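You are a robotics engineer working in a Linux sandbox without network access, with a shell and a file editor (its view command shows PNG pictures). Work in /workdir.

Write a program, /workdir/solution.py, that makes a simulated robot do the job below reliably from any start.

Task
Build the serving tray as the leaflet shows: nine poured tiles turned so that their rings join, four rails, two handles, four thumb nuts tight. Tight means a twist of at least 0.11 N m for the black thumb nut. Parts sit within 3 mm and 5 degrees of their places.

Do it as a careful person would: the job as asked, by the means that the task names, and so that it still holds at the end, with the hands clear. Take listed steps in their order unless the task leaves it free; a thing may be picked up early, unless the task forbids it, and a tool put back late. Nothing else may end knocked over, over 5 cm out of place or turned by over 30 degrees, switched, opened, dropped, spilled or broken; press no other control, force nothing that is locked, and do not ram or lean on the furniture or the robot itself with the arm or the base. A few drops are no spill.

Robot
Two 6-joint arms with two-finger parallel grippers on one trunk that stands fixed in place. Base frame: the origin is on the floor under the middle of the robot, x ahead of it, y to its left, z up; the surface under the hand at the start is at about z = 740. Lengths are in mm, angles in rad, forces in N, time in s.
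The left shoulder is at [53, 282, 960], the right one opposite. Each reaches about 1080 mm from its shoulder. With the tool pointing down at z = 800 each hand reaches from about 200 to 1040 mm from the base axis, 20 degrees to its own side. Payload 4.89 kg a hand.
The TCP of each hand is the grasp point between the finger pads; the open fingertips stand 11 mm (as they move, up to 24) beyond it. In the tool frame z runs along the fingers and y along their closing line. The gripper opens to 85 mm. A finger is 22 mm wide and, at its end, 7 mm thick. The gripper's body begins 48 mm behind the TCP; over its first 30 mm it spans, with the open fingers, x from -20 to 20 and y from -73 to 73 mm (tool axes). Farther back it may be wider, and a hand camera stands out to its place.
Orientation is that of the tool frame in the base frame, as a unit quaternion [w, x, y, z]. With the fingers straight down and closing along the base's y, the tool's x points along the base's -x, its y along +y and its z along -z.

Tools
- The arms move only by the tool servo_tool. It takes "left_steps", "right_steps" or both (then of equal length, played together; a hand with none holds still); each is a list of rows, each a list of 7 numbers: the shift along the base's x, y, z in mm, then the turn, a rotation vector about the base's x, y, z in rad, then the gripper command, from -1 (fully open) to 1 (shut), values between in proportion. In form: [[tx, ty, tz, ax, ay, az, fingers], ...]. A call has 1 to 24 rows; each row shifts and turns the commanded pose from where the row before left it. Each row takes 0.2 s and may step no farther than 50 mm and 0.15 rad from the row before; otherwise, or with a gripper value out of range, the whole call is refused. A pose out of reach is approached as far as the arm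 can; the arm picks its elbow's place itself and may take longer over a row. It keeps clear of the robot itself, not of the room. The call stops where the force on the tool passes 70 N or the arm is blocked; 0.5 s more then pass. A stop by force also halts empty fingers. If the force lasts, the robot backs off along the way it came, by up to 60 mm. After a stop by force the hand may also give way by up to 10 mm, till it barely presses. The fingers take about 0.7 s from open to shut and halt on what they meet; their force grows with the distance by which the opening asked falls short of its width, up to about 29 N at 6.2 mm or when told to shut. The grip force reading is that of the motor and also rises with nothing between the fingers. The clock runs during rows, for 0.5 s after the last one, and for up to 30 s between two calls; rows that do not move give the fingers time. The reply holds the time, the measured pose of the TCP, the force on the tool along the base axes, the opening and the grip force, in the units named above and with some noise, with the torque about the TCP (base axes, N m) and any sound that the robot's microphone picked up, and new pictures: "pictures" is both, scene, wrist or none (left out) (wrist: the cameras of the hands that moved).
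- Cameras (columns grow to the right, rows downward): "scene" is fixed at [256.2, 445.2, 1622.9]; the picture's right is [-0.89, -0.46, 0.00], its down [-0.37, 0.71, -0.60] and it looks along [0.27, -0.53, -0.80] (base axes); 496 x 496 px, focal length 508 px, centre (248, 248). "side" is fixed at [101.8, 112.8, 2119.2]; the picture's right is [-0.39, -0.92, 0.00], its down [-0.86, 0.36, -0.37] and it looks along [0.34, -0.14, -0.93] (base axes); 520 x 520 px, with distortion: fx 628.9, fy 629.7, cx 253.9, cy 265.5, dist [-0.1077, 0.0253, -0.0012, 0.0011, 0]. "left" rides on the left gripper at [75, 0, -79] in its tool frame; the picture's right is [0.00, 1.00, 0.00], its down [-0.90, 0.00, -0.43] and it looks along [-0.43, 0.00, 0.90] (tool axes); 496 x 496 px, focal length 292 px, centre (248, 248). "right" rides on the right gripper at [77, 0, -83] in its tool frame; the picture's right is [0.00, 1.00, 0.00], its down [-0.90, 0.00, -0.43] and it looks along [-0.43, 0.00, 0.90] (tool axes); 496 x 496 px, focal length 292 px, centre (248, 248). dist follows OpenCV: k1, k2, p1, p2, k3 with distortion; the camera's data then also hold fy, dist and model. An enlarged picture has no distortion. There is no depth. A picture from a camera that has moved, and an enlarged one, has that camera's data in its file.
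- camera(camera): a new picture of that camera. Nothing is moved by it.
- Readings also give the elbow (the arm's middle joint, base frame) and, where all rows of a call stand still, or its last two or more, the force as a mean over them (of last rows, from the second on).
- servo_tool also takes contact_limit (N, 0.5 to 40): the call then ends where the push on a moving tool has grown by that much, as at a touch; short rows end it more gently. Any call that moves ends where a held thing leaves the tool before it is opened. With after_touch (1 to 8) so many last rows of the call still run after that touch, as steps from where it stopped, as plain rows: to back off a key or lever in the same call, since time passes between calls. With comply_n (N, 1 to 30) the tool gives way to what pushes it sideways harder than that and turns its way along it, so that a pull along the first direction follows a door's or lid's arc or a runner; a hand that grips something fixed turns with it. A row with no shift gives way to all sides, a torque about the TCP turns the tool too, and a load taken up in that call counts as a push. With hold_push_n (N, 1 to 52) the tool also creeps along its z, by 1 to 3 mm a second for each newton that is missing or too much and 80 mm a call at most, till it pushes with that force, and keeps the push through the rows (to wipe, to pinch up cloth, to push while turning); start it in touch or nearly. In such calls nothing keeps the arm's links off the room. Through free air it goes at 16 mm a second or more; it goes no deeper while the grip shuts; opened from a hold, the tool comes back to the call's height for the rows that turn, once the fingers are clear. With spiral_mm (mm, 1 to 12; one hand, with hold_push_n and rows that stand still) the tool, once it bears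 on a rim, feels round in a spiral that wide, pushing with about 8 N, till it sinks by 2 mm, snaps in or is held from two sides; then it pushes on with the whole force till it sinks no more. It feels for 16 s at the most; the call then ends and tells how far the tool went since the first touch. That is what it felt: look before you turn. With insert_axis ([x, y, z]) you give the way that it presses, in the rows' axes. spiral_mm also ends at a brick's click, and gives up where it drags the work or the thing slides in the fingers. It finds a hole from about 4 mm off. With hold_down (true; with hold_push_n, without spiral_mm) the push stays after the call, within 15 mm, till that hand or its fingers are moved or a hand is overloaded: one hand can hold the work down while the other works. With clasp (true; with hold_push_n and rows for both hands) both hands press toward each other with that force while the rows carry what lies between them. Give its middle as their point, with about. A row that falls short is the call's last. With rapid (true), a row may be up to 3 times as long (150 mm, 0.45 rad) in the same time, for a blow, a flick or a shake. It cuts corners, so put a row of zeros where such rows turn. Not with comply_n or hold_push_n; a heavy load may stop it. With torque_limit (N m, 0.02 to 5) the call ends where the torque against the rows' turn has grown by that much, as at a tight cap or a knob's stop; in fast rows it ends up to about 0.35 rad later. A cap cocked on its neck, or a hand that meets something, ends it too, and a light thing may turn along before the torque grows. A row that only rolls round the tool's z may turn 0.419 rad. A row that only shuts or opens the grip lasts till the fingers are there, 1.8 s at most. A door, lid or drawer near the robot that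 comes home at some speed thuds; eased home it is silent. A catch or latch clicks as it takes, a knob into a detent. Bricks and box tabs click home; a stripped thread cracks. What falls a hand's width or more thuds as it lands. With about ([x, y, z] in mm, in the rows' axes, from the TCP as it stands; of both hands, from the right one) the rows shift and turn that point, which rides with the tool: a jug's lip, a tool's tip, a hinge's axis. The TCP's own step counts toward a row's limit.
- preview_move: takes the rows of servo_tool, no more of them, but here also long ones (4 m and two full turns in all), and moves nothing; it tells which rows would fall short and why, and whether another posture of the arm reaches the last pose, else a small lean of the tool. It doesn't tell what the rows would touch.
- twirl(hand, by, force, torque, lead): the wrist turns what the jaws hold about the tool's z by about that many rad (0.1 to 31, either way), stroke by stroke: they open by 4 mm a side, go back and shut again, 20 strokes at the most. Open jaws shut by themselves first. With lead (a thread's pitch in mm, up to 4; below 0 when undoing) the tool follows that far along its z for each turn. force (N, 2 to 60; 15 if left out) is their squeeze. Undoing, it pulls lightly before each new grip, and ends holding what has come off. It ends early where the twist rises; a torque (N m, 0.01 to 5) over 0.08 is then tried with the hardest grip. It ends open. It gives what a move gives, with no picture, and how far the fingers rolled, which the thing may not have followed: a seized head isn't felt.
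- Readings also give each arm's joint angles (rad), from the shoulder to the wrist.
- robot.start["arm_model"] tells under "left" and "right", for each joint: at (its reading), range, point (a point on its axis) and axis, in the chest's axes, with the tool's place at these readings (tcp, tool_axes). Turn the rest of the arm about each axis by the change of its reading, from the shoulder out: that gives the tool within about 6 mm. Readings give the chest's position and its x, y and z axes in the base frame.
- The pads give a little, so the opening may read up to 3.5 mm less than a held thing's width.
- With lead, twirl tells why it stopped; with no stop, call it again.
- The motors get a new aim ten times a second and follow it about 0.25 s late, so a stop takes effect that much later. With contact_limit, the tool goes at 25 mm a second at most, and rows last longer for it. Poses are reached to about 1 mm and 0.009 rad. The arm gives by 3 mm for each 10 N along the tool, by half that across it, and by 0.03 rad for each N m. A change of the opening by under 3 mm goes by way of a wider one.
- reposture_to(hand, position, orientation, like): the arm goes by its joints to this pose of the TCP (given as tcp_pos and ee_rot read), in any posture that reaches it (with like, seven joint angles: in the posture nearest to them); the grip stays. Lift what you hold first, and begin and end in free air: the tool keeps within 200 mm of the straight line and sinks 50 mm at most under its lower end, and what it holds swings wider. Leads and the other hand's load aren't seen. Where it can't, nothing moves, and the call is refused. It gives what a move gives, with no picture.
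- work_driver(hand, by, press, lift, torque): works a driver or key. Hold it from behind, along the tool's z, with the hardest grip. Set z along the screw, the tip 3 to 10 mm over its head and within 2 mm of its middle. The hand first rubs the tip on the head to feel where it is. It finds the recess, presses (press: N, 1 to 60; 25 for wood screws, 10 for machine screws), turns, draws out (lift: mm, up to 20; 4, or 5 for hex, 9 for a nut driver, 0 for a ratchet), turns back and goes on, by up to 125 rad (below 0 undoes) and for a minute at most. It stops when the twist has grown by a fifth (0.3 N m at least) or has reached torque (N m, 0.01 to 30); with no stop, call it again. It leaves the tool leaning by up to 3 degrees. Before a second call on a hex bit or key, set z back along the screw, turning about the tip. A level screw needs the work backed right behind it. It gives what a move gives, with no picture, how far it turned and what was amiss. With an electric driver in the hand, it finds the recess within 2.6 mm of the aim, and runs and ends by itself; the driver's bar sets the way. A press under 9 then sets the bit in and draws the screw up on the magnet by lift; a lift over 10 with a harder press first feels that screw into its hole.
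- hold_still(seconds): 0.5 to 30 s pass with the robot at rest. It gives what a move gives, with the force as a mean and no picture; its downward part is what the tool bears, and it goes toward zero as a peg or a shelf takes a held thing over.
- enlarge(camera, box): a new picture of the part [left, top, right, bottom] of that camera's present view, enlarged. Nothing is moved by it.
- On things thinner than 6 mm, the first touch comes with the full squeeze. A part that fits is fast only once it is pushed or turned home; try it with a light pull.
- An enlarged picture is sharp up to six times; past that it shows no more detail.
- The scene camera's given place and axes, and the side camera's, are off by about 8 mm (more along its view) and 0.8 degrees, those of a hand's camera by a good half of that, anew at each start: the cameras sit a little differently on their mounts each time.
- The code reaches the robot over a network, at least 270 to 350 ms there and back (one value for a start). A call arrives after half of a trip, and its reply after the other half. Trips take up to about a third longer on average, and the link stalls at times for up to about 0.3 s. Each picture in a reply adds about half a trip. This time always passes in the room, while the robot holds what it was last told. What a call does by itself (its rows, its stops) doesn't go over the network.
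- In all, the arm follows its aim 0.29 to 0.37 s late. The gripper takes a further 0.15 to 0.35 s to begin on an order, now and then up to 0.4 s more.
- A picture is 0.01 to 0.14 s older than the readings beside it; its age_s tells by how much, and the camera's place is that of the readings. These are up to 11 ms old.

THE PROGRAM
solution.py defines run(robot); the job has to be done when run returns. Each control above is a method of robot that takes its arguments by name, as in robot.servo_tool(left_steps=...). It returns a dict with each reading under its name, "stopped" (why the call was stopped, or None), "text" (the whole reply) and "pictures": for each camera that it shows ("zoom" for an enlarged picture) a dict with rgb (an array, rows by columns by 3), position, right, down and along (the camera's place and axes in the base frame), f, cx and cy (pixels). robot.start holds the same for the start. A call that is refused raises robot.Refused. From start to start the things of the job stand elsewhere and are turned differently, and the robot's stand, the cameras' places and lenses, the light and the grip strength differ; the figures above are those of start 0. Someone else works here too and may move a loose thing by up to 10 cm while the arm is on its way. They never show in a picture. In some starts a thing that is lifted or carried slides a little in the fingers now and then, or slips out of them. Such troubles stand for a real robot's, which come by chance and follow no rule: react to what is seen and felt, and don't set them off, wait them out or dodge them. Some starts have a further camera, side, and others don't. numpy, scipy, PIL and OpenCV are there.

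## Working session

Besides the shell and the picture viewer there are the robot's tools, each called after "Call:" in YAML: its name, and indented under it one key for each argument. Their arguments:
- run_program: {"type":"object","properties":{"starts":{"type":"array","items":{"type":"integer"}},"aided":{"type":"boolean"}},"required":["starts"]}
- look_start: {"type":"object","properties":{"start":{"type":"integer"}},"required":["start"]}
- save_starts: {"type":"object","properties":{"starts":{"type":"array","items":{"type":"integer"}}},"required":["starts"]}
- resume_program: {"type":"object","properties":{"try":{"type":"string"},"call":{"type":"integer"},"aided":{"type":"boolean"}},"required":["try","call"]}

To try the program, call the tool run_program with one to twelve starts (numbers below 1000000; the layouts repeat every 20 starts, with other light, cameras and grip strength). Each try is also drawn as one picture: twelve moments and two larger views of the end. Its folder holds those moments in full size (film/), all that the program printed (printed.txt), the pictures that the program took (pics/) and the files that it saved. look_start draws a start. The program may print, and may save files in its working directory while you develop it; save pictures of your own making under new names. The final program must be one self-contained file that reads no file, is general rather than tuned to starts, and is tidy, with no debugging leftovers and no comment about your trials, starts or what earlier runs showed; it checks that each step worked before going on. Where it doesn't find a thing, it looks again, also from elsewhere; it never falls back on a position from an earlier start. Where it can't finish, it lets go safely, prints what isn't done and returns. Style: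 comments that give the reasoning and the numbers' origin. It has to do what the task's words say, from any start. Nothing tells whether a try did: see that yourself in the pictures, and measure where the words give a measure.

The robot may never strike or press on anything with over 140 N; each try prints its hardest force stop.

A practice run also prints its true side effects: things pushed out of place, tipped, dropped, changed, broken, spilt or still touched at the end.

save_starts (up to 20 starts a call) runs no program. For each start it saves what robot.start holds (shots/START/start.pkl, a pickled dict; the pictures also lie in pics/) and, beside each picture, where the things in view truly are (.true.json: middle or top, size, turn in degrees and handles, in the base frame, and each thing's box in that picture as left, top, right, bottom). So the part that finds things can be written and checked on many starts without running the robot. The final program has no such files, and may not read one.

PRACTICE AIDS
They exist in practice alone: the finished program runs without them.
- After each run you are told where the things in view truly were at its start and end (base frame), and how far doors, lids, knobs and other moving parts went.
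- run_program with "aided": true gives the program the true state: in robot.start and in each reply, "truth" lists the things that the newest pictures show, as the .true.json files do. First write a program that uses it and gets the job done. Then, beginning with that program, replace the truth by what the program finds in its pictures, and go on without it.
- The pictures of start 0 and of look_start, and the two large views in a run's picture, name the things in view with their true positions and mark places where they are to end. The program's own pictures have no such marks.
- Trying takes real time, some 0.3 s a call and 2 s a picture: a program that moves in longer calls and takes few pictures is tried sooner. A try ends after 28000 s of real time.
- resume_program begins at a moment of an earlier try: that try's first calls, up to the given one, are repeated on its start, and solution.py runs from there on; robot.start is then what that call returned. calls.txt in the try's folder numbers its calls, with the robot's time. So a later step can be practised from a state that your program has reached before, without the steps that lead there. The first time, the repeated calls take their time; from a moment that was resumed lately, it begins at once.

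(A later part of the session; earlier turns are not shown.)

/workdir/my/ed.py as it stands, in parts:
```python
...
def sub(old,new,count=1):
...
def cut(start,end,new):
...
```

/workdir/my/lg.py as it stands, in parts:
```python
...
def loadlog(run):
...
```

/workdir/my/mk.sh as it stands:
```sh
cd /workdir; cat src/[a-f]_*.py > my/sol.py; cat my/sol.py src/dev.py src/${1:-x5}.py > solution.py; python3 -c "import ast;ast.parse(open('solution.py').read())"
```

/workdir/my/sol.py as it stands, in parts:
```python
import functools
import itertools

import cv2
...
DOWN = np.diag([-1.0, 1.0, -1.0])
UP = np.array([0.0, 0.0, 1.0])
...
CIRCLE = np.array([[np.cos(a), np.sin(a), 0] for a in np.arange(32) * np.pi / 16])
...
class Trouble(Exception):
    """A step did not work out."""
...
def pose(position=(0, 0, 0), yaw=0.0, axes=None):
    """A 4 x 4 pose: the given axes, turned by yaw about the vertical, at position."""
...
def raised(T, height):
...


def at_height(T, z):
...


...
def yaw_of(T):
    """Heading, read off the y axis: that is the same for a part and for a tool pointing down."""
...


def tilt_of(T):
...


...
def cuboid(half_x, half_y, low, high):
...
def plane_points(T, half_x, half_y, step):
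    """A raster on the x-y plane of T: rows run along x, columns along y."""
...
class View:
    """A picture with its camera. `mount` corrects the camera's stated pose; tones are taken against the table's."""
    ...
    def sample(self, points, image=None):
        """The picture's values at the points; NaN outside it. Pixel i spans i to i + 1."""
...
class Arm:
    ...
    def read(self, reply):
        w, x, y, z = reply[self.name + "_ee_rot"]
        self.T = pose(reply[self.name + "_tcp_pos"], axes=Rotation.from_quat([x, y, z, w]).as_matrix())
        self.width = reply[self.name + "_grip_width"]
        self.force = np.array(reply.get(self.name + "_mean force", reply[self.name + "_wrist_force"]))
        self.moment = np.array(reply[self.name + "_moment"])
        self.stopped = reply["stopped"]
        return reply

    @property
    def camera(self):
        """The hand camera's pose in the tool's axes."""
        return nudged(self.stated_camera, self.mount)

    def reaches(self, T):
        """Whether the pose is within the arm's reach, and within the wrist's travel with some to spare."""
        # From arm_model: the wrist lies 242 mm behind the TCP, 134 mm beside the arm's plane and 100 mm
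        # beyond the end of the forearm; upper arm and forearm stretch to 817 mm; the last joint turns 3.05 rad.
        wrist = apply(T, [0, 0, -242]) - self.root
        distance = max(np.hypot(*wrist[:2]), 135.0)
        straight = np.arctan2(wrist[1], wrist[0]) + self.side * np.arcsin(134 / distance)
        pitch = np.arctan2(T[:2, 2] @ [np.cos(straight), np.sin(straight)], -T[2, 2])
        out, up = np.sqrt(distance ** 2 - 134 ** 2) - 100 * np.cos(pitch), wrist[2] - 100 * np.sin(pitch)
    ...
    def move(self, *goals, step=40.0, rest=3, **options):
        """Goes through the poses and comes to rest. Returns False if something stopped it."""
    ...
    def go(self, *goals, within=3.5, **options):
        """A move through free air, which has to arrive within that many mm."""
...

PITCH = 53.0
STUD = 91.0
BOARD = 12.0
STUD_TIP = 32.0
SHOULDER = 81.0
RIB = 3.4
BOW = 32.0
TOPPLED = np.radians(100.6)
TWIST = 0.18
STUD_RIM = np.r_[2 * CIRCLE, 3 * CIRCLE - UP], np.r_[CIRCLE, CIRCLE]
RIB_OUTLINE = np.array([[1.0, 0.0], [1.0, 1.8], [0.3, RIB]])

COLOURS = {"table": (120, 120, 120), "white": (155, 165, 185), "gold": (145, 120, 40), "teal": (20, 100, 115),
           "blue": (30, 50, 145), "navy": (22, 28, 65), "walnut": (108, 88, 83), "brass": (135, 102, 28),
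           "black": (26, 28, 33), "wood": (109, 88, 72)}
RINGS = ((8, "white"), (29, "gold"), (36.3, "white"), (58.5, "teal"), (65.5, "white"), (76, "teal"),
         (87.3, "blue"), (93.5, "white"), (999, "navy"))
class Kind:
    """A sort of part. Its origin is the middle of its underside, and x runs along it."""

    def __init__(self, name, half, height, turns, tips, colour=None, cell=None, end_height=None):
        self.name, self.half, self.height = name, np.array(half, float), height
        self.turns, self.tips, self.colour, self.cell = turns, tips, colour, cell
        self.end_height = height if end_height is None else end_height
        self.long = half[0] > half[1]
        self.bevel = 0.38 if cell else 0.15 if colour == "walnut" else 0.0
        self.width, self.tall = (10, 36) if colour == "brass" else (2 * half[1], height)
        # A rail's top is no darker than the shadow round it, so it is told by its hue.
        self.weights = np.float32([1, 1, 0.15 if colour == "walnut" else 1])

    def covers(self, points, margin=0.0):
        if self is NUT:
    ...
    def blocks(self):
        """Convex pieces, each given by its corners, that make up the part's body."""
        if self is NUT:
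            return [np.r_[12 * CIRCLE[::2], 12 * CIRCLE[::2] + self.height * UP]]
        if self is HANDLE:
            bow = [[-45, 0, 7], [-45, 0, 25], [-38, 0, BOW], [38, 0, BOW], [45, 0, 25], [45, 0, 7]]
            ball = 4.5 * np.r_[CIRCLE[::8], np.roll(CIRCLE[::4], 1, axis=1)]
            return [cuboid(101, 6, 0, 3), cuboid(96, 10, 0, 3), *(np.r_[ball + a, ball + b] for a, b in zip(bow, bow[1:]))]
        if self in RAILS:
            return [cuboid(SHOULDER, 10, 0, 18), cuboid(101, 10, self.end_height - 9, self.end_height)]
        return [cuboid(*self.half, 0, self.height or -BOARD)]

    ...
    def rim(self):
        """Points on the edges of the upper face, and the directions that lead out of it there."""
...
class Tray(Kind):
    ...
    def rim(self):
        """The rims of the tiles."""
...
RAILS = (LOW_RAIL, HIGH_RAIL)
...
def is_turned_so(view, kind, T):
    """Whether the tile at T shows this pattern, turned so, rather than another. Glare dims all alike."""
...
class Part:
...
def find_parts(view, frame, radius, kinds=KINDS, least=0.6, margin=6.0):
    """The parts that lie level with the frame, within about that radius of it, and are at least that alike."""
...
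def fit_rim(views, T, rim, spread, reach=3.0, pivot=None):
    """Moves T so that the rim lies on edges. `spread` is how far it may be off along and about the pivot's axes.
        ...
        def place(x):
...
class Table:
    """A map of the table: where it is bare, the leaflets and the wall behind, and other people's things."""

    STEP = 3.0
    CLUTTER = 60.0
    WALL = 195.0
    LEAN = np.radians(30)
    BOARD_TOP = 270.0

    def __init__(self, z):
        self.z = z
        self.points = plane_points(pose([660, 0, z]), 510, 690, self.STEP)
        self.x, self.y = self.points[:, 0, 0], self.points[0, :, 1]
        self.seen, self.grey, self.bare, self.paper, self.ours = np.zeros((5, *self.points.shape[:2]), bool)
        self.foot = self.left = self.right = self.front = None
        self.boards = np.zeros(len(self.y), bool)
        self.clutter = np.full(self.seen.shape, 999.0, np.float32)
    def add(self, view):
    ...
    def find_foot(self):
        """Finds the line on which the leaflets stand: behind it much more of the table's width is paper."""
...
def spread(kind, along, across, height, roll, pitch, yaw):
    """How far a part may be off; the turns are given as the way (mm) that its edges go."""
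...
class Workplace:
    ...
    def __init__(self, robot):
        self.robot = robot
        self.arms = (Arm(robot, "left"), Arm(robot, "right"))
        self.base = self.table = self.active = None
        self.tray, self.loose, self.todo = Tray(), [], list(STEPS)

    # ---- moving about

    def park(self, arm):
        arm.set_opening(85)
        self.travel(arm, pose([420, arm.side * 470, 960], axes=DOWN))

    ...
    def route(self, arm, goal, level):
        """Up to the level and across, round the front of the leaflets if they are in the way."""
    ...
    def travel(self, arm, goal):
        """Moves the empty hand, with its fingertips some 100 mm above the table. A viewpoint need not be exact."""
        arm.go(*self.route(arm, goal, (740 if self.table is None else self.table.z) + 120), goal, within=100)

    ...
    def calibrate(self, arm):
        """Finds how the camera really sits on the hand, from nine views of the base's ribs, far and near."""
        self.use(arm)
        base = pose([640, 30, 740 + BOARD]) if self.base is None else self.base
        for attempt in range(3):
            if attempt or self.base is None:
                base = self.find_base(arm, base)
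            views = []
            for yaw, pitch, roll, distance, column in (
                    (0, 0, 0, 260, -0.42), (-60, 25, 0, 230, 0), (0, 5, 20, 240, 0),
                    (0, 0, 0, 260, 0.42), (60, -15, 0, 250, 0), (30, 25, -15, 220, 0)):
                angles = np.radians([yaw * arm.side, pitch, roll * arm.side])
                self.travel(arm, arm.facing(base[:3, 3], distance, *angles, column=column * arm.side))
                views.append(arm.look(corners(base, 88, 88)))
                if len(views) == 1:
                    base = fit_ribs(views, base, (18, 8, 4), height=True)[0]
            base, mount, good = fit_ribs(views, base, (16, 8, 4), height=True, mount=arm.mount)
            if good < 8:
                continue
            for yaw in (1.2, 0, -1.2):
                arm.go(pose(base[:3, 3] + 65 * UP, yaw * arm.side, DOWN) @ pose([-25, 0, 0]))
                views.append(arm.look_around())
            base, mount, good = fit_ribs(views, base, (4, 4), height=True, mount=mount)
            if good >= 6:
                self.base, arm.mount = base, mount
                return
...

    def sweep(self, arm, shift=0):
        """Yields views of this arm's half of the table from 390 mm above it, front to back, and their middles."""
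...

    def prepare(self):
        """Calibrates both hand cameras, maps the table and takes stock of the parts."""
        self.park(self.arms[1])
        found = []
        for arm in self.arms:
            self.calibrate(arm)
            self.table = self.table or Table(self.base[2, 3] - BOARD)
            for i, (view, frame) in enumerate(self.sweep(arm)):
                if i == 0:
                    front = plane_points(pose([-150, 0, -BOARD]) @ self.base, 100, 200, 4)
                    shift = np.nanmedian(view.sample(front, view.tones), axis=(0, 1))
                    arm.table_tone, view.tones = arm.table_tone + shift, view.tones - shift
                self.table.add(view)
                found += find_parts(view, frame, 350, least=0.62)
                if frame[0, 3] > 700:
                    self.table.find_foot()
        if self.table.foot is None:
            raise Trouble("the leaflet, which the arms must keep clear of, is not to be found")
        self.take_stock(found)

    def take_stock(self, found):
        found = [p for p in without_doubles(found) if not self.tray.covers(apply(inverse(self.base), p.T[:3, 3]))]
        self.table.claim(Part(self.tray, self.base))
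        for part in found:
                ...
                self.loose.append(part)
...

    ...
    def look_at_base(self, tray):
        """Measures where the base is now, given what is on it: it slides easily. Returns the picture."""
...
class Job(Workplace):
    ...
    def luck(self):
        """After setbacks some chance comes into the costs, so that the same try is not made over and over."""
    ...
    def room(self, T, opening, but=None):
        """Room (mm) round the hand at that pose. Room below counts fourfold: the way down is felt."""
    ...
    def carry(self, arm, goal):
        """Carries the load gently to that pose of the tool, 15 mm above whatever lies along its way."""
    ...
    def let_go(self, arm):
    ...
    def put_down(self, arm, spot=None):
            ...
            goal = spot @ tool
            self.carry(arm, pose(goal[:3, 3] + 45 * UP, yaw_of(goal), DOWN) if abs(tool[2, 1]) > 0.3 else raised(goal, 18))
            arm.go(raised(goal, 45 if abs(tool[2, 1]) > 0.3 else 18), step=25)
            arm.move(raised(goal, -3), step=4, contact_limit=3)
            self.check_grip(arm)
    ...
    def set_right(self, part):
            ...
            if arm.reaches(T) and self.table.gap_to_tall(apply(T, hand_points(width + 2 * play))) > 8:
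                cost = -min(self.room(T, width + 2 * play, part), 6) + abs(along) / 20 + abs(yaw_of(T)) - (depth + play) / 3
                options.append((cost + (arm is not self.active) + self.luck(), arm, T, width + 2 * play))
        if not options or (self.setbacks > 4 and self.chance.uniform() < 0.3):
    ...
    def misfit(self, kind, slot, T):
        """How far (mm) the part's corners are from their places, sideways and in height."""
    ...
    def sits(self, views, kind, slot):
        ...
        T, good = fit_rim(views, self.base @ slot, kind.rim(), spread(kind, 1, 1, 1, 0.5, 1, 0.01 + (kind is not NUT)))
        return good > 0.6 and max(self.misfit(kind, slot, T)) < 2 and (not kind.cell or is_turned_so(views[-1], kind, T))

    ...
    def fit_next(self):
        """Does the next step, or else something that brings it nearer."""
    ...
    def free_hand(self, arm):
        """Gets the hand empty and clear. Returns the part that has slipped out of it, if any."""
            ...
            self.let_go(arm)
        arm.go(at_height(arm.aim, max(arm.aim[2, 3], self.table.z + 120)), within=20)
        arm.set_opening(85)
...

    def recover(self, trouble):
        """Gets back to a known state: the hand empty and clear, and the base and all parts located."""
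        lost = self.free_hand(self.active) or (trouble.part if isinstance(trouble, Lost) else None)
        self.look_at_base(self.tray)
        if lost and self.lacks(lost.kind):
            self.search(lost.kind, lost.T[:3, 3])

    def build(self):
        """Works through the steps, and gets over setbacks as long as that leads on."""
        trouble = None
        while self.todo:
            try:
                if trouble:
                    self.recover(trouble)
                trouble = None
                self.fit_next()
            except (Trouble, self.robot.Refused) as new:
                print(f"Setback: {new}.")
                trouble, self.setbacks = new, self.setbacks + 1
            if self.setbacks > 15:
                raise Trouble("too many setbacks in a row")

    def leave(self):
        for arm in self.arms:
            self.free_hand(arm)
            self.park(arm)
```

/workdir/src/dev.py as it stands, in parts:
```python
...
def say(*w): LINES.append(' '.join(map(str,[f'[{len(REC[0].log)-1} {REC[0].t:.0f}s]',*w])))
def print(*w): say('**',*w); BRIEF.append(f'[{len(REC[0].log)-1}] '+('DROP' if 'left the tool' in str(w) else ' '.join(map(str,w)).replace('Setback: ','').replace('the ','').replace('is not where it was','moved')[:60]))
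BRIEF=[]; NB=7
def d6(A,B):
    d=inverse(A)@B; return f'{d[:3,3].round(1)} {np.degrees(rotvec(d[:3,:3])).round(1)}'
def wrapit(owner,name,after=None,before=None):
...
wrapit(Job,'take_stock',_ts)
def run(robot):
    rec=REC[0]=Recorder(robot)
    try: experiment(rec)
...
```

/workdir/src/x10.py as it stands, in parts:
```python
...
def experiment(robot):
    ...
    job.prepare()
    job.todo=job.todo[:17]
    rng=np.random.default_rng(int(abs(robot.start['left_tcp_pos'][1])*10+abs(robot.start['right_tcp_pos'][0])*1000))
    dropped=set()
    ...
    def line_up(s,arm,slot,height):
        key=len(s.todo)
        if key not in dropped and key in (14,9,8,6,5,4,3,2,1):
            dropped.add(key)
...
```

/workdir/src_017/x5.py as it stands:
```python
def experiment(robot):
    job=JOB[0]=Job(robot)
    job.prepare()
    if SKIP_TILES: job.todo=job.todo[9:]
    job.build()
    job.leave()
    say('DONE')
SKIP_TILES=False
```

```bash
cd /workdir && cat > /tmp/t2.py <<'EOF'
import sys; sys.path.insert(0,'/workdir/my')
from offline import *
import time
for run in ('020_start31','020_start28','020_start29','020_start32','019_start24','019_start25','019_start26'):
  try: log,notes=loadlog(run)
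  except Exception as e: continue
  for n in notes:
    if isinstance(n,dict) and n['tag']=='body' and 'rail' in n['kind'] and tilt_of(n['T0'])<1e-3 and abs(n['T0'][2,3]-752.5)<2.5:
        views=[View(pic(log,i),m,tt) for (i,m),tt in zip(n['views'],n['tts'])]
        print(run,n['views'][-1][0],n['T0'][:3,3],[(round(fit_rim(views,n['T0'],s.rim(),spread(s,2,2,2,1.5,2,2),4.0)[1],2)) for s in RAILS])
EOF
python3 /tmp/t2.py
```

```text
020_start31 335 [539.24 -70.5  753.85] [0.62, 0.55]
020_start31 451 [ 658.32 -165.62  752.35] [0.68, 0.68]
020_start31 457 [651.46  16.25 752.35] [0.7, 0.87]
020_start31 467 [367.   299.31 753.85] [0.28, 0.37]
020_start31 471 [415.05 288.23 753.85] [0.1, 0.08]
020_start31 475 [365.39 288.22 753.85] [0.09, 0.08]
020_start31 483 [482.   299.31 753.85] [0.3, 0.35]
020_start31 498 [ 545.25 -546.73  753.85] [0.13, 0.13]
020_start31 504 [ 621.15 -574.29  753.85] [0.34, 0.36]
020_start31 510 [ 635.14 -570.81  753.85] [0.31, 0.29]
020_start31 529 [ 658.5  -165.19  752.35] [0.75, 0.71]
020_start31 535 [652.59  16.72 752.35] [0.69, 0.9]
020_start31 547 [ 544.93 -562.96  753.85] [0.13, 0.12]
020_start31 555 [ 636.21 -563.96  753.85] [0.31, 0.3]
020_start31 561 [ 625.28 -570.08  753.85] [0.33, 0.37]
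020_start31 571 [ 631.   -566.24  753.85] [0.35, 0.37]
020_start31 580 [364.   299.76 753.85] [0.26, 0.36]
020_start31 588 [476.   299.76 753.85] [0.29, 0.32]
020_start31 605 [ 658.84 -165.6   752.35] [0.7, 0.7]
020_start31 611 [651.99  16.27 752.35] [0.72, 0.87]
020_start31 624 [ 545.28 -554.98  753.85] [0.12, 0.13]
020_start31 630 [ 604.51 -481.28  753.85] [0.36, 0.36]
020_start31 638 [ 636.21 -564.39  753.85] [0.35, 0.29]
020_start31 644 [ 625.28 -570.5   753.85] [0.34, 0.35]
020_start31 652 [ 697.66 -542.78  753.85] [0.33, 0.37]
020_start31 666 [ 634.16 -556.11  753.85] [0.36, 0.31]
020_start31 672 [ 647.88 -547.76  753.85] [0.32, 0.29]
020_start31 678 [ 623.65 -566.38  753.85] [0.34, 0.39]
020_start31 684 [ 658.3  -165.2   752.35] [0.75, 0.72]
020_start31 690 [652.33  16.7  752.35] [0.71, 0.89]
020_start31 698 [ 551.16 -576.75  753.85] [0.28, 0.29]
020_start31 704 [ 697.49 -530.76  753.85] [0.33, 0.33]
020_start31 718 [ 662.55 -557.6   753.85] [0.36, 0.35]
020_start31 724 [ 567.54 -578.36  753.85] [0.26, 0.3]
020_start31 730 [ 619.81 -566.41  753.85] [0.25, 0.26]
020_start31 736 [ 658.26 -165.18  752.35] [0.76, 0.7]
020_start31 742 [652.32  16.72 752.35] [0.67, 0.89]
020_start31 750 [ 604.65 -621.89  753.85] [0.28, 0.28]
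020_start31 760 [ 552.37 -548.25  753.85] [0.13, 0.11]
020_start31 768 [ 633.   -566.97  753.85] [0.29, 0.3]
020_start31 776 [ 670.94 -573.62  753.85] [0.29, 0.36]
020_start31 782 [ 635.67 -549.48  753.85] [0.35, 0.34]
020_start31 790 [ 637.66 -501.77  753.85] [0.37, 0.35]
020_start31 799 [370.   299.77 753.85] [0.27, 0.35]
020_start31 807 [485.   299.77 753.85] [0.3, 0.33]
020_start31 824 [ 658.27 -165.76  752.35] [0.66, 0.68]
020_start31 830 [651.58  16.12 752.35] [0.7, 0.86]
020_start31 843 [ 548.69 -541.94  753.85] [0.14, 0.13]
020_start31 860 [ 647.8  -552.34  753.85] [0.35, 0.37]
020_start31 866 [ 567.69 -595.19  753.85] [0.3, 0.27]
020_start31 872 [ 595.89 -619.22  753.85] [0.3, 0.31]
020_start31 878 [ 658.23 -165.24  752.35] [0.75, 0.71]
020_start31 884 [652.29  16.67 752.35] [0.7, 0.9]
020_start31 892 [ 621.33 -555.85  753.85] [0.32, 0.28]
020_start31 898 [ 693.26 -584.4   753.85] [0.27, 0.29]
020_start31 912 [ 563.47 -551.27  753.85] [0.31, 0.32]
020_start31 918 [ 625.5  -570.64  753.85] [0.27, 0.29]
020_start31 924 [ 578.59 -596.5   753.85] [0.29, 0.32]
020_start31 930 [ 658.61 -165.14  752.35] [0.75, 0.72]
020_start31 936 [652.57  16.76 752.35] [0.7, 0.88]
020_start31 944 [ 587.1  -614.18  753.85] [0.29, 0.29]
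020_start31 954 [ 547.7  -547.94  753.85] [0.12, 0.13]
020_start31 962 [ 611.   -563.19  753.85] [0.28, 0.29]
020_start31 968 [ 627.93 -552.65  753.85] [0.36, 0.34]
020_start31 978 [ 643.66 -499.57  753.85] [0.3, 0.25]
020_start31 987 [367.   299.81 753.85] [0.31, 0.38]
020_start31 995 [485.   299.81 753.85] [0.29, 0.33]
020_start31 1012 [ 658.41 -165.49  752.35] [0.72, 0.7]
020_start31 1018 [651.62  16.38 752.35] [0.7, 0.85]
020_start31 1031 [ 545.35 -542.33  753.85] [0.1, 0.11]
020_start31 1037 [ 555.1  -547.98  753.85] [0.11, 0.11]
020_start31 1050 [ 658.56 -165.26  752.35] [0.71, 0.7]
020_start31 1056 [652.59  16.64 752.35] [0.7, 0.89]
020_start31 1068 [ 549.37 -553.53  753.85] [0.15, 0.14]
020_start31 1076 [ 640.07 -564.87  753.85] [0.34, 0.35]
020_start31 1082 [ 631.78 -575.59  753.85] [0.3, 0.29]
020_start31 1088 [ 637.79 -554.39  753.85] [0.35, 0.4]
020_start31 1096 [ 633.03 -553.65  753.85] [0.3, 0.3]
020_start31 1102 [ 618.36 -552.98  753.85] [0.37, 0.37]
020_start31 1110 [ 643.14 -502.65  753.85] [0.28, 0.25]
020_start31 1119 [370.   299.69 753.85] [0.3, 0.36]
020_start31 1127 [482.   299.69 753.85] [0.3, 0.32]
020_start31 1144 [ 658.41 -165.73  752.35] [0.65, 0.63]
020_start31 1150 [651.5   16.14 752.35] [0.71, 0.87]
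020_start31 1163 [ 549.42 -546.1   753.85] [0.14, 0.13]
020_start31 1171 [ 608.   -563.8   753.85] [0.31, 0.29]
020_start31 1177 [ 631.84 -552.96  753.85] [0.35, 0.34]
020_start31 1183 [ 690.35 -519.91  753.85] [0.33, 0.34]
020_start31 1197 [ 563.98 -550.36  753.85] [0.32, 0.33]
020_start31 1203 [ 644.09 -540.05  753.85] [0.33, 0.32]
020_start31 1209 [ 684.38 -609.05  753.85] [0.25, 0.25]
020_start31 1215 [ 658.37 -165.17  752.35] [0.71, 0.74]
020_start31 1221 [652.51  16.74 752.35] [0.69, 0.88]
020_start31 1229 [ 668.6  -555.96  753.85] [0.43, 0.38]
020_start31 1235 [ 593.28 -617.5   753.85] [0.33, 0.3]
020_start31 1241 [ 669.78 -485.    753.85] [0.21, 0.24]
020_start31 1251 [ 547.97 -570.05  753.85] [0.13, 0.12]
020_start31 1265 [ 616.78 -548.13  753.85] [0.32, 0.34]
020_start31 1271 [ 582.41 -609.49  753.85] [0.25, 0.27]
020_start31 1277 [ 615.49 -625.04  753.85] [0.3, 0.29]
020_start31 1283 [ 657.95 -165.42  752.35] [0.72, 0.67]
020_start31 1289 [652.26  16.49 752.34] [0.71, 0.9]
020_start31 1297 [ 635.14 -511.84  753.85] [0.34, 0.32]
020_start31 1303 [ 656.77 -620.8   753.85] [0.31, 0.29]
020_start31 1311 [ 560.78 -551.13  753.85] [0.31, 0.33]
020_start31 1317 [ 683.69 -493.05  753.85] [0.25, 0.23]
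020_start31 1331 [ 662.2  -554.34  753.85] [0.42, 0.34]
020_start31 1337 [ 576.29 -593.31  753.85] [0.25, 0.28]
020_start31 1343 [ 605.04 -619.96  753.85] [0.36, 0.34]
020_start31 1363 [ 554.11 -550.39  753.85] [0.29, 0.3]
020_start28 290 [502.52 -46.86 753.49] [0.62, 0.47]
020_start28 384 [ 354.39 -119.21  753.49] [0.43, 0.43]
020_start28 405 [ 357.83 -127.09  753.49] [0.44, 0.44]
020_start28 426 [ 361.72 -137.54  753.49] [0.4, 0.45]
020_start28 447 [ 364.02 -144.2   753.49] [0.52, 0.42]
020_start28 468 [ 368.08 -153.21  753.49] [0.46, 0.44]
020_start29 342 [594.91 159.2  753.25] [0.33, 0.29]
020_start29 355 [592.98 160.92 753.25] [0.3, 0.31]
020_start29 501 [700.8   31.05 752.02] [0.46, 0.42]
020_start29 511 [349.94 147.09 753.25] [0.37, 0.3]
020_start29 660 [619.85  83.51 753.25] [0.7, 0.76]
020_start32 445 [635.28 182.91 751.89] [0.72, 0.92]
020_start32 709 [603.05  19.79 752.82] [0.37, 0.3]
020_start32 762 [630.95  -7.14 752.82] [0.42, 0.41]
020_start32 768 [648.76 190.87 752.82] [0.28, 0.26]
020_start32 784 [639.07 183.01 752.82] [0.73, 0.9]
020_start32 831 [627.04   0.91 751.87] [0.4, 0.38]
019_start24 94 [752.73   5.18 752.44] [0.57, 0.42]
019_start24 100 [571.19  -7.74 752.44] [0.57, 0.59]
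019_start24 112 [ 542.17 -510.98  753.27] [0.14, 0.16]
019_start24 126 [ 667.73 -719.12  753.27] [0.1, 0.14]
019_start24 142 [ 641.49 -746.94  753.27] [0.08, 0.1]
019_start24 158 [ 641.44 -743.79  753.27] [0.09, 0.1]
019_start24 174 [ 635.98 -737.17  753.27] [0.09, 0.11]
019_start24 190 [ 645.89 -735.75  753.27] [0.1, 0.09]
019_start24 204 [ 638.07 -738.79  753.27] [0.15, 0.14]
019_start24 224 [ 641.11 -743.13  753.27] [0.09, 0.09]
019_start24 239 [ 643.93 -737.45  753.27] [0.09, 0.11]
019_start24 253 [ 644.88 -748.63  753.27] [0.06, 0.1]
019_start24 274 [ 645.7  -752.11  753.27] [0.11, 0.13]
019_start24 290 [ 644.8  -752.54  753.27] [0.1, 0.11]
019_start24 306 [ 643.78 -738.79  753.27] [0.09, 0.11]
019_start25 93 [618.72  58.27 753.21] [0.91, 0.6]
019_start25 138 [528.75   0.05 753.21] [0.17, 0.17]
019_start25 467 [822.37 138.58 753.21] [0.18, 0.19]
019_start25 577 [705.45 -57.53 752.19] [0.65, 0.61]
019_start25 592 [ 722.06 -597.79  753.21] [0.05, 0.05]
019_start25 606 [ 695.41 -699.34  753.21] [0.1, 0.08]
019_start25 622 [ 695.77 -685.02  753.21] [0.1, 0.1]
019_start25 638 [ 692.84 -702.74  753.21] [0.1, 0.1]
019_start25 652 [ 688.69 -695.5   753.21] [0.08, 0.11]
019_start25 672 [ 695.05 -699.47  753.21] [0.08, 0.11]
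019_start25 687 [ 694.87 -702.2   753.21] [0.1, 0.11]
019_start25 707 [ 693.64 -701.51  753.21] [0.1, 0.11]
019_start25 723 [ 695.79 -702.09  753.21] [0.1, 0.1]
019_start25 738 [ 693.99 -701.83  753.21] [0.08, 0.12]
019_start25 753 [ 696.48 -701.72  753.21] [0.12, 0.11]
019_start25 768 [ 693.74 -702.02  753.21] [0.09, 0.12]
019_start25 783 [ 694.9  -700.04  753.21] [0.09, 0.1]
019_start26 253 [428.77 221.58 753.25] [0.26, 0.26]
019_start26 435 [556.72 -46.13 752.28] [0.74, 0.68]
019_start26 450 [ 683.92 -469.25  753.25] [0.31, 0.3]
019_start26 456 [ 688.52 -459.34  753.25] [0.32, 0.31]
019_start26 462 [ 731.28 -596.22  753.25] [0.05, 0.06]
019_start26 476 [ 683.72 -684.06  753.25] [0.15, 0.13]
019_start26 492 [ 693.4  -701.6   753.25] [0.11, 0.11]
019_start26 508 [ 691.11 -694.31  753.25] [0.08, 0.08]
019_start26 522 [ 685.21 -675.28  753.25] [0.12, 0.12]
019_start26 538 [ 695.68 -687.31  753.25] [0.08, 0.09]
019_start26 558 [ 694.98 -701.83  753.25] [0.1, 0.13]
019_start26 579 [ 695.53 -686.92  753.25] [0.07, 0.08]
019_start26 593 [ 701.7  -693.67  753.25] [0.13, 0.1]
019_start26 607 [ 684.06 -684.38  753.25] [0.14, 0.15]
019_start26 622 [ 703.59 -695.25  753.25] [0.12, 0.11]
019_start26 637 [ 693.66 -687.69  753.25] [0.09, 0.12]
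```

```bash
cd /workdir && cat > /tmp/e3.py <<'EOF'
import sys; sys.path.insert(0,'/workdir/my')
from ed import *
cut('''    def prepare(self):''','''    def take_stock(self, found):''','''    def prepare(self):
        """Calibrates both hand cameras, maps the table and takes stock of the parts."""
        self.table, self.loose, found = None, [], []
        self.park(self.arms[1])
        for arm in self.arms:
            self.calibrate(arm)
            self.table = self.table or Table(self.base[2, 3] - BOARD)
            for i, (view, frame) in enumerate(self.sweep(arm)):
                if i == 0:
                    # Most of what lies in front of the base is bare table, whose tone is the camera's white.
                    front = plane_points(pose([-150, 0, -BOARD]) @ self.base, 100, 200, 4)
                    shift = np.nanmedian(view.sample(front, view.tones), axis=(0, 1))
                    arm.table_tone, view.tones = arm.table_tone + shift, view.tones - shift
                self.table.add(view)
                found += find_parts(view, frame, 350, least=0.62)
                if frame[0, 3] > 700:
                    self.table.find_foot()
        if self.table.foot is None:
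            raise Trouble("the leaflet, which the arms must keep clear of, is not to be found")
        self.take_stock(found)
        self.prepared = True

''')
sub('''        self.base = self.table = self.active = None
''','''        self.base = self.table = self.active = None
        self.prepared = False
''')
sub('''    def park(self, arm):''','''    @property
    def level(self):
        """The height at which an empty hand travels: its fingertips are some 100 mm above the table."""
        return (TABLE if self.table is None else self.table.z) + 120

    def park(self, arm):''')
sub('''        """Moves the empty hand, with its fingertips some 100 mm above the table. A viewpoint need not be exact."""
        arm.go(*self.route(arm, goal, (740 if self.table is None else self.table.z) + 120), goal, within=100)''',
'''        """Moves the empty hand. A viewpoint need not be reached exactly, as the picture tells where it was taken."""
        arm.go(*self.route(arm, goal, self.level), goal, within=100)''')
sub('''pose([640, 30, 740 + BOARD]) if self.base is None''','''pose([640, 0, TABLE + BOARD]) if self.base is None''')
sub('''        arm.go(at_height(arm.aim, max(arm.aim[2, 3], self.table.z + 120)), within=20)''','''        arm.go(at_height(arm.aim, max(arm.aim[2, 3], self.level)), within=20)''')
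sub('''        lost = self.free_hand(self.active) or (trouble.part if isinstance(trouble, Lost) else None)
        self.look_at_base(self.tray)
''','''        lost = self.free_hand(self.active) or (trouble.part if isinstance(trouble, Lost) else None)
        self.look_at_base(self.tray)
''')
cut('''    def build(self):''',None,'''    def build(self):
        """Works through the steps, and gets over setbacks as long as that leads on."""
        trouble = None
        while self.todo:
            try:
                if not self.prepared:
                    self.prepare()
                elif trouble:
                    self.recover(trouble)
                trouble = None
                self.fit_next()
            except Exception as new:  # A refused call, or a fit that breaks down, is a setback like any other.
                print(f"Setback: {new}.")
                trouble, self.setbacks = new, self.setbacks + 1
            if self.setbacks > (15 if self.prepared else 3):
                return

    def leave(self):
        """Gets both hands empty and clear of the work."""
        for arm in self.arms:
            for way_out in (self.free_hand, self.set_down_here, self.park):
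                try:
                    way_out(arm)
                except Exception as trouble:
                    print(f"On leaving: {trouble}.")

    def set_down_here(self, arm):
        """The last resort for a load with no free place: it is lowered till it bears on something, and let go."""
        if arm.load:
            arm.move(at_height(arm.aim, self.table.z + 25), step=5, contact_limit=3)
            self.let_go(arm)
            arm.go(at_height(arm.aim, self.level), within=20)


def run(robot):
    job = Job(robot)
    job.build()
    job.leave()
    if job.todo:
        print("Not done: " + ", ".join(kind.name for kind, _ in job.todo) + ".")
    else:
        print("The tray is built: every part was seen in its place, and all four thumb nuts are tight.")
''')
sub('''PITCH = 53.0
STUD = 91.0
BOARD = 12.0
STUD_TIP = 32.0
SHOULDER = 81.0
RIB = 3.4
BOW = 32.0
TOPPLED = np.radians(100.6)
TWIST = 0.18
STUD_RIM = np.r_[2 * CIRCLE, 3 * CIRCLE - UP], np.r_[CIRCLE, CIRCLE]
RIB_OUTLINE = np.array([[1.0, 0.0], [1.0, 1.8], [0.3, RIB]])

COLOURS =''','''# The kit's sizes (mm) and colours, as measured in close pictures from the hand cameras.
PITCH = 53.0  # from cell to cell: a 50 mm tile, a 2 mm rib and 1 mm of play
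STUD = 91.0  # from the base's middle to its studs, both ways; also from a rail's middle to its holes
BOARD = 12.0  # the base's thickness
STUD_TIP = 32.0  # over the base's upper face
SHOULDER = 81.0  # from a rail's middle to where its half-height ends begin
RIB = 3.4  # the height of the ribs between the cells
BOW = 32.0  # the height of the axis of a handle's bar
TOPPLED = np.radians(100.6)  # the roll of a handle that lies on its bar and on the edge of its strip
STUD_RIM = np.r_[2 * CIRCLE, 3 * CIRCLE - UP], np.r_[CIRCLE, CIRCLE]  # both edges of the chamfer at a stud's tip
RIB_OUTLINE = np.array([[1.0, 0.0], [1.0, 1.8], [0.3, RIB]])  # half of a rib's section: across, up
TABLE = 740.0  # the table's nominal height, which serves until it is measured
# N m. The task asks for 0.11. The wrist's reading scatters by 0.02 and peaks 0.04 above the twist that stays.
TWIST = 0.18

COLOURS =''')
sub('''RINGS = (''','''# The rings of the finished picture: each one's outer radius from the tray's middle, and its colour.
RINGS = (''')
sub('''    """A sort of part. Its origin is the middle of its underside, and x runs along it."""
''','''    """A sort of part. Its origin is the middle of its underside, and x runs along it.

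    `turns` is the number of headings in which it looks the same, and `tips` lists the heights over its underside
    to which the fingertips may come down on it, best first. A tile's `cell` is the one whose pattern it bears.
    """
''')
sub('''            return [cuboid(101, 6, 0, 3), cuboid(96, 10, 0, 3), *(np.r_[ball + a, ball + b] for a, b in zip(bow, bow[1:]))]''',
'''            bars = [np.r_[ball + a, ball + b] for a, b in zip(bow, bow[1:])]
            return [cuboid(101, 6, 0, 3), cuboid(96, 10, 0, 3), *bars]''')
sub('''    STEP = 3.0
    CLUTTER = 60.0
    WALL = 195.0
    LEAN = np.radians(30)
    BOARD_TOP = 270.0
''','''    STEP = 3.0  # mm a cell
    CLUTTER = 60.0  # the height allowed for any unknown thing on the table
    # A leaflet's stand and the wall, as triangulated from the hand cameras' pictures:
    WALL = 195.0  # from the leaflets' foot to the wall
    LEAN = np.radians(30)  # from upright
    BOARD_TOP = 270.0
''')
sub('''import functools
import itertools
''','''"""Builds the serving tray in the leaflet's order: nine tiles, four rails, two handles, four thumb nuts.

The parts have 0.5 mm of play, far less than the cameras' stated poses are off. So each hand camera is first
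calibrated on the ribs of the tray's base. Then the table is mapped from above. Each part is measured from close by
before it is taken and again in the fingers, lowered by touch, and checked in its place. A part that has been
moved, has slipped out or has fallen over is searched for, set right and fitted again.

Lengths are in mm and angles in rad. A pose is a 4 x 4 matrix, in the robot's base frame unless said otherwise.
"""
import functools
import itertools
''')
sub('''            self.carry(arm, pose(goal[:3, 3] + 45 * UP, yaw_of(goal), DOWN) if abs(tool[2, 1]) > 0.3 else raised(goal, 18))
            arm.go(raised(goal, 45 if abs(tool[2, 1]) > 0.3 else 18), step=25)
''','''            leaning = abs(tool[2, 1]) > 0.3
            above = raised(goal, 45 if leaning else 18)
            self.carry(arm, pose(above[:3, 3], yaw_of(goal), DOWN) if leaning else above)
            arm.go(above, step=25)
''')
sub('''                cost = -min(self.room(T, width + 2 * play, part), 6) + abs(along) / 20 + abs(yaw_of(T)) - (depth + play) / 3
                options.append((cost + (arm is not self.active) + self.luck(), arm, T, width + 2 * play))''',
'''                cost = abs(along) / 20 + abs(yaw_of(T)) - min(self.room(T, width + 2 * play, part), 6)
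                cost += (arm is not self.active) + self.luck() - (depth + play) / 3
                options.append((cost, arm, T, width + 2 * play))''')
sub('''        return good > 0.6 and max(self.misfit(kind, slot, T)) < 2 and (not kind.cell or is_turned_so(views[-1], kind, T))''',
'''        return (good > 0.6 and max(self.misfit(kind, slot, T)) < 2
                and (not kind.cell or is_turned_so(views[-1], kind, T)))''')
# dev
sub('''def run(robot):
    rec=''','''plain_run=run
wrapit(Job,'__init__',lambda c,b,r,s,*a: JOB.__setitem__(0,s))
def run(robot):
    rec=''')
sub('''def print(*w): say('**',*w);''','''def print(*w):
    e=sys.exc_info()[1]
    if e is not None and not isinstance(e,Trouble): say(traceback.format_exc()); BRIEF.append('EXC')
    say('**',*w);''')
open('/workdir/src/x5.py','w').write('experiment=plain_run\n')
s=open('/workdir/src/x10.py').read()
s=s.replace("    job.todo=job.todo[:17]\n","").replace("key in (14,9,8,6,5,4,3,2,1)","key in KEYS")
s+='KEYS=(16,12,11,10,9,8,7,6,5,4,3)\n'
open('/workdir/src/x10.py','w').write(s)
EOF
python3 /tmp/e3.py && sh my/mk.sh x10 && awk 'length>120 {print FILENAME": "FNR}' src/[a-f]_*.py; wc my/sol.py; grep -n "^def print" -A5 src/dev.py
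```

```text
 1798 12267 94571 my/sol.py
25:def print(*w):
26-    e=sys.exc_info()[1]
27-    if e is not None and not isinstance(e,Trouble): say(traceback.format_exc()); BRIEF.append('EXC')
28-    say('**',*w); BRIEF.append(f'[{len(REC[0].log)-1}] '+('DROP' if 'left the tool' in str(w) else ' '.join(map(str,w)).replace('Setback: ','').replace('the ','').replace('is not where it was','moved')[:60]))
29-BRIEF=[]; NB=7
30-def d6(A,B):
```

```bash
cd /workdir && sh my/mk.sh x5
```

```text
(no output)
```

Call:
run_program:
  starts: [30,75,79,80,83,85]

```text
start 30: the program ran to its end; ended at 1701 s after 483 calls; force stops 0; side effects: none; picture: runs/021_start30/film.png
truly, at the start (base frame, mm): 
truly, at the end (base frame, mm): studded base middle [555.0, 139.0, 762.0], turned -81.0 degrees; gold tile middle [555.0, 139.0, 757.0], turned -171.0 degrees; teal tile middle [503.0, 131.0, 757.0], turned 99.0 degrees; teal tile middle [563.0, 87.0, 757.0], turned -171.0 degrees; teal tile middle [608.0, 147.0, 757.0], turned -81.0 degrees; teal tile middle [547.0, 192.0, 757.0], turned 9.0 degrees; blue tile middle [495.0, 183.0, 757.0], turned 99.0 degrees; blue tile middle [599.0, 200.0, 757.0], turned 9.0 degrees; blue tile middle [616.0, 95.0, 757.0], turned -81.0 degrees; blue tile middle [511.0, 79.0, 757.0], turned -171.0 degrees; walnut rail middle [645.0, 153.0, 761.0], turned 99.0 degrees; walnut rail middle [465.0, 125.0, 761.0], turned 99.0 degrees; walnut rail middle [569.0, 49.0, 761.0], turned -171.0 degrees; walnut rail middle [541.0, 230.0, 761.0], turned -171.0 degrees; gold handle middle [541.0, 230.0, 788.0], turned -171.0 degrees; gold handle middle [569.0, 49.0, 788.0], turned -171.0 degrees
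left to do: 0 | [483] The tray is built: every part was seen in its place, and all

start 75: the program ran to its end; ended at 1836 s after 527 calls; force stops 0; side effects: none; picture: runs/021_start75/film.png
truly, at the start (base frame, mm): 
truly, at the end (base frame, mm): studded base middle [720.0, 89.0, 762.0], turned -95.0 degrees; gold tile middle [721.0, 89.0, 757.0], turned -95.0 degrees; teal tile middle [716.0, 36.0, 757.0], turned 175.0 degrees; teal tile middle [725.0, 141.0, 757.0], turned -5.0 degrees; teal tile middle [774.0, 84.0, 757.0], turned -95.0 degrees; teal tile middle [668.0, 94.0, 757.0], turned 85.0 degrees; blue tile middle [769.0, 31.0, 757.0], turned -95.0 degrees; blue tile middle [778.0, 136.0, 757.0], turned -5.0 degrees; blue tile middle [663.0, 41.0, 757.0], turned 175.0 degrees; blue tile middle [673.0, 146.0, 757.0], turned 85.0 degrees; walnut rail middle [630.0, 97.0, 761.0], turned -95.0 degrees; walnut rail middle [812.0, 80.0, 761.0], turned 85.0 degrees; walnut rail middle [730.0, 180.0, 761.0], turned 175.0 degrees; walnut rail middle [712.0, -2.0, 761.0], turned 175.0 degrees; gold handle middle [730.0, 180.0, 788.0], turned -5.0 degrees; gold handle middle [713.0, -2.0, 788.0], turned 175.0 degrees
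left to do: 0 | [72] DROP [123] DROP [404] DROP [527] The tray is built: every part was seen in its place, and all

start 79: the program ran to its end; ended at 2029 s after 708 calls; force stops 0; side effects: none; picture: runs/021_start79/film.png
truly, at the start (base frame, mm): 
truly, at the end (base frame, mm): studded base middle [644.0, 137.0, 762.0], turned -88.0 degrees; gold tile middle [645.0, 137.0, 757.0], turned -178.0 degrees; teal tile middle [592.0, 136.0, 757.0], turned 92.0 degrees; teal tile middle [643.0, 190.0, 757.0], turned 1.0 degrees; teal tile middle [698.0, 139.0, 757.0], turned -88.0 degrees; teal tile middle [646.0, 84.0, 757.0], turned -178.0 degrees; blue tile middle [593.0, 82.0, 757.0], turned -178.0 degrees; blue tile middle [696.0, 191.0, 757.0], turned 1.0 degrees; blue tile middle [590.0, 189.0, 757.0], turned 92.0 degrees; blue tile middle [699.0, 85.0, 757.0], turned -88.0 degrees; walnut rail middle [736.0, 139.0, 761.0], turned 92.0 degrees; walnut rail middle [553.0, 134.0, 761.0], turned 91.0 degrees; walnut rail middle [643.0, 228.0, 761.0], turned -178.0 degrees; walnut rail middle [646.0, 46.0, 761.0], turned -179.0 degrees; gold handle middle [642.0, 228.0, 788.0], turned -178.0 degrees; gold handle middle [646.0, 46.0, 788.0], turned 2.0 degrees
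left to do: 2 | [200] DROP [218] DROP [236] DROP [451] DROP [498] thumb nut moved. [511] thumb nut moved. [525] thumb nut moved. [708] Not done: thumb nut, thumb nut.

start 80: the program ran to its end; ended at 1644 s after 458 calls; force stops 0; side effects: none; picture: runs/021_start80/film.png
truly, at the start (base frame, mm): 
truly, at the end (base frame, mm): studded base middle [577.0, -54.0, 762.0], turned 2.0 degrees; gold tile middle [577.0, -54.0, 757.0], turned 2.0 degrees; teal tile middle [575.0, -1.0, 757.0], turned 2.0 degrees; teal tile middle [579.0, -107.0, 757.0], turned -178.0 degrees; teal tile middle [630.0, -52.0, 757.0], turned -88.0 degrees; teal tile middle [524.0, -56.0, 757.0], turned 92.0 degrees; blue tile middle [631.0, -105.0, 757.0], turned -88.0 degrees; blue tile middle [628.0, 1.0, 757.0], turned 2.0 degrees; blue tile middle [526.0, -109.0, 757.0], turned -178.0 degrees; blue tile middle [523.0, -3.0, 757.0], turned 92.0 degrees; walnut rail middle [486.0, -58.0, 761.0], turned 92.0 degrees; walnut rail middle [668.0, -51.0, 761.0], turned 92.0 degrees; walnut rail middle [574.0, 37.0, 761.0], turned -178.0 degrees; walnut rail middle [580.0, -145.0, 761.0], turned -178.0 degrees; gold handle middle [574.0, 37.0, 788.0], turned 2.0 degrees; gold handle middle [580.0, -146.0, 788.0], turned -178.0 degrees
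left to do: 0 | [393] DROP [458] The tray is built: every part was seen in its place, and all

start 83: the program ran to its end; ended at 1648 s after 484 calls; force stops 0; side effects: none; picture: runs/021_start83/film.png
truly, at the start (base frame, mm): 
truly, at the end (base frame, mm): studded base middle [595.0, 81.0, 762.0], turned -91.0 degrees; gold tile middle [596.0, 81.0, 757.0], turned -1.0 degrees; teal tile middle [649.0, 80.0, 757.0], turned -91.0 degrees; teal tile middle [595.0, 28.0, 757.0], turned 179.0 degrees; teal tile middle [596.0, 134.0, 757.0], turned -1.0 degrees; teal tile middle [543.0, 82.0, 757.0], turned 89.0 degrees; blue tile middle [648.0, 28.0, 757.0], turned -91.0 degrees; blue tile middle [649.0, 133.0, 757.0], turned -1.0 degrees; blue tile middle [543.0, 134.0, 757.0], turned 89.0 degrees; blue tile middle [542.0, 28.0, 757.0], turned 179.0 degrees; walnut rail middle [504.0, 82.0, 761.0], turned -91.0 degrees; walnut rail middle [687.0, 81.0, 761.0], turned -91.0 degrees; walnut rail middle [597.0, 173.0, 761.0], turned 179.0 degrees; walnut rail middle [595.0, -10.0, 761.0], turned 179.0 degrees; gold handle middle [597.0, 172.0, 788.0], turned 179.0 degrees; gold handle middle [595.0, -10.0, 788.0], turned 179.0 degrees
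left to do: 0 | [484] The tray is built: every part was seen in its place, and all

start 85: the program ran to its end; ended at 1508 s after 468 calls; force stops 0; side effects: none; picture: runs/021_start85/film.png
truly, at the start (base frame, mm): 
truly, at the end (base frame, mm): studded base middle [708.0, 34.0, 762.0], turned -93.0 degrees; gold tile middle [709.0, 34.0, 757.0], turned 87.0 degrees; teal tile middle [762.0, 31.0, 757.0], turned -93.0 degrees; teal tile middle [706.0, -19.0, 757.0], turned 177.0 degrees; teal tile middle [711.0, 87.0, 757.0], turned -3.0 degrees; teal tile middle [656.0, 36.0, 757.0], turned 87.0 degrees; blue tile middle [653.0, -16.0, 757.0], turned 177.0 degrees; blue tile middle [659.0, 90.0, 757.0], turned 87.0 degrees; blue tile middle [764.0, 84.0, 757.0], turned -3.0 degrees; blue tile middle [759.0, -22.0, 757.0], turned -93.0 degrees; walnut rail middle [617.0, 39.0, 761.0], turned 87.0 degrees; walnut rail middle [800.0, 29.0, 761.0], turned -93.0 degrees; walnut rail middle [714.0, 125.0, 761.0], turned 177.0 degrees; walnut rail middle [704.0, -57.0, 761.0], turned 177.0 degrees; gold handle middle [713.0, 125.0, 789.0], turned 177.0 degrees; gold handle middle [704.0, -57.0, 788.0], turned -3.0 degrees
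left to do: 1 | [443] thumb nut cannot be got at. [446] thumb nut cannot be got at. [449] thumb nut cannot be got at. [452] thumb nut cannot be got at. [455] thumb nut cannot be got at. [458] thumb nut cannot be got at. [461] thumb nut cannot be got at. [468] Not done: thumb nut.
```

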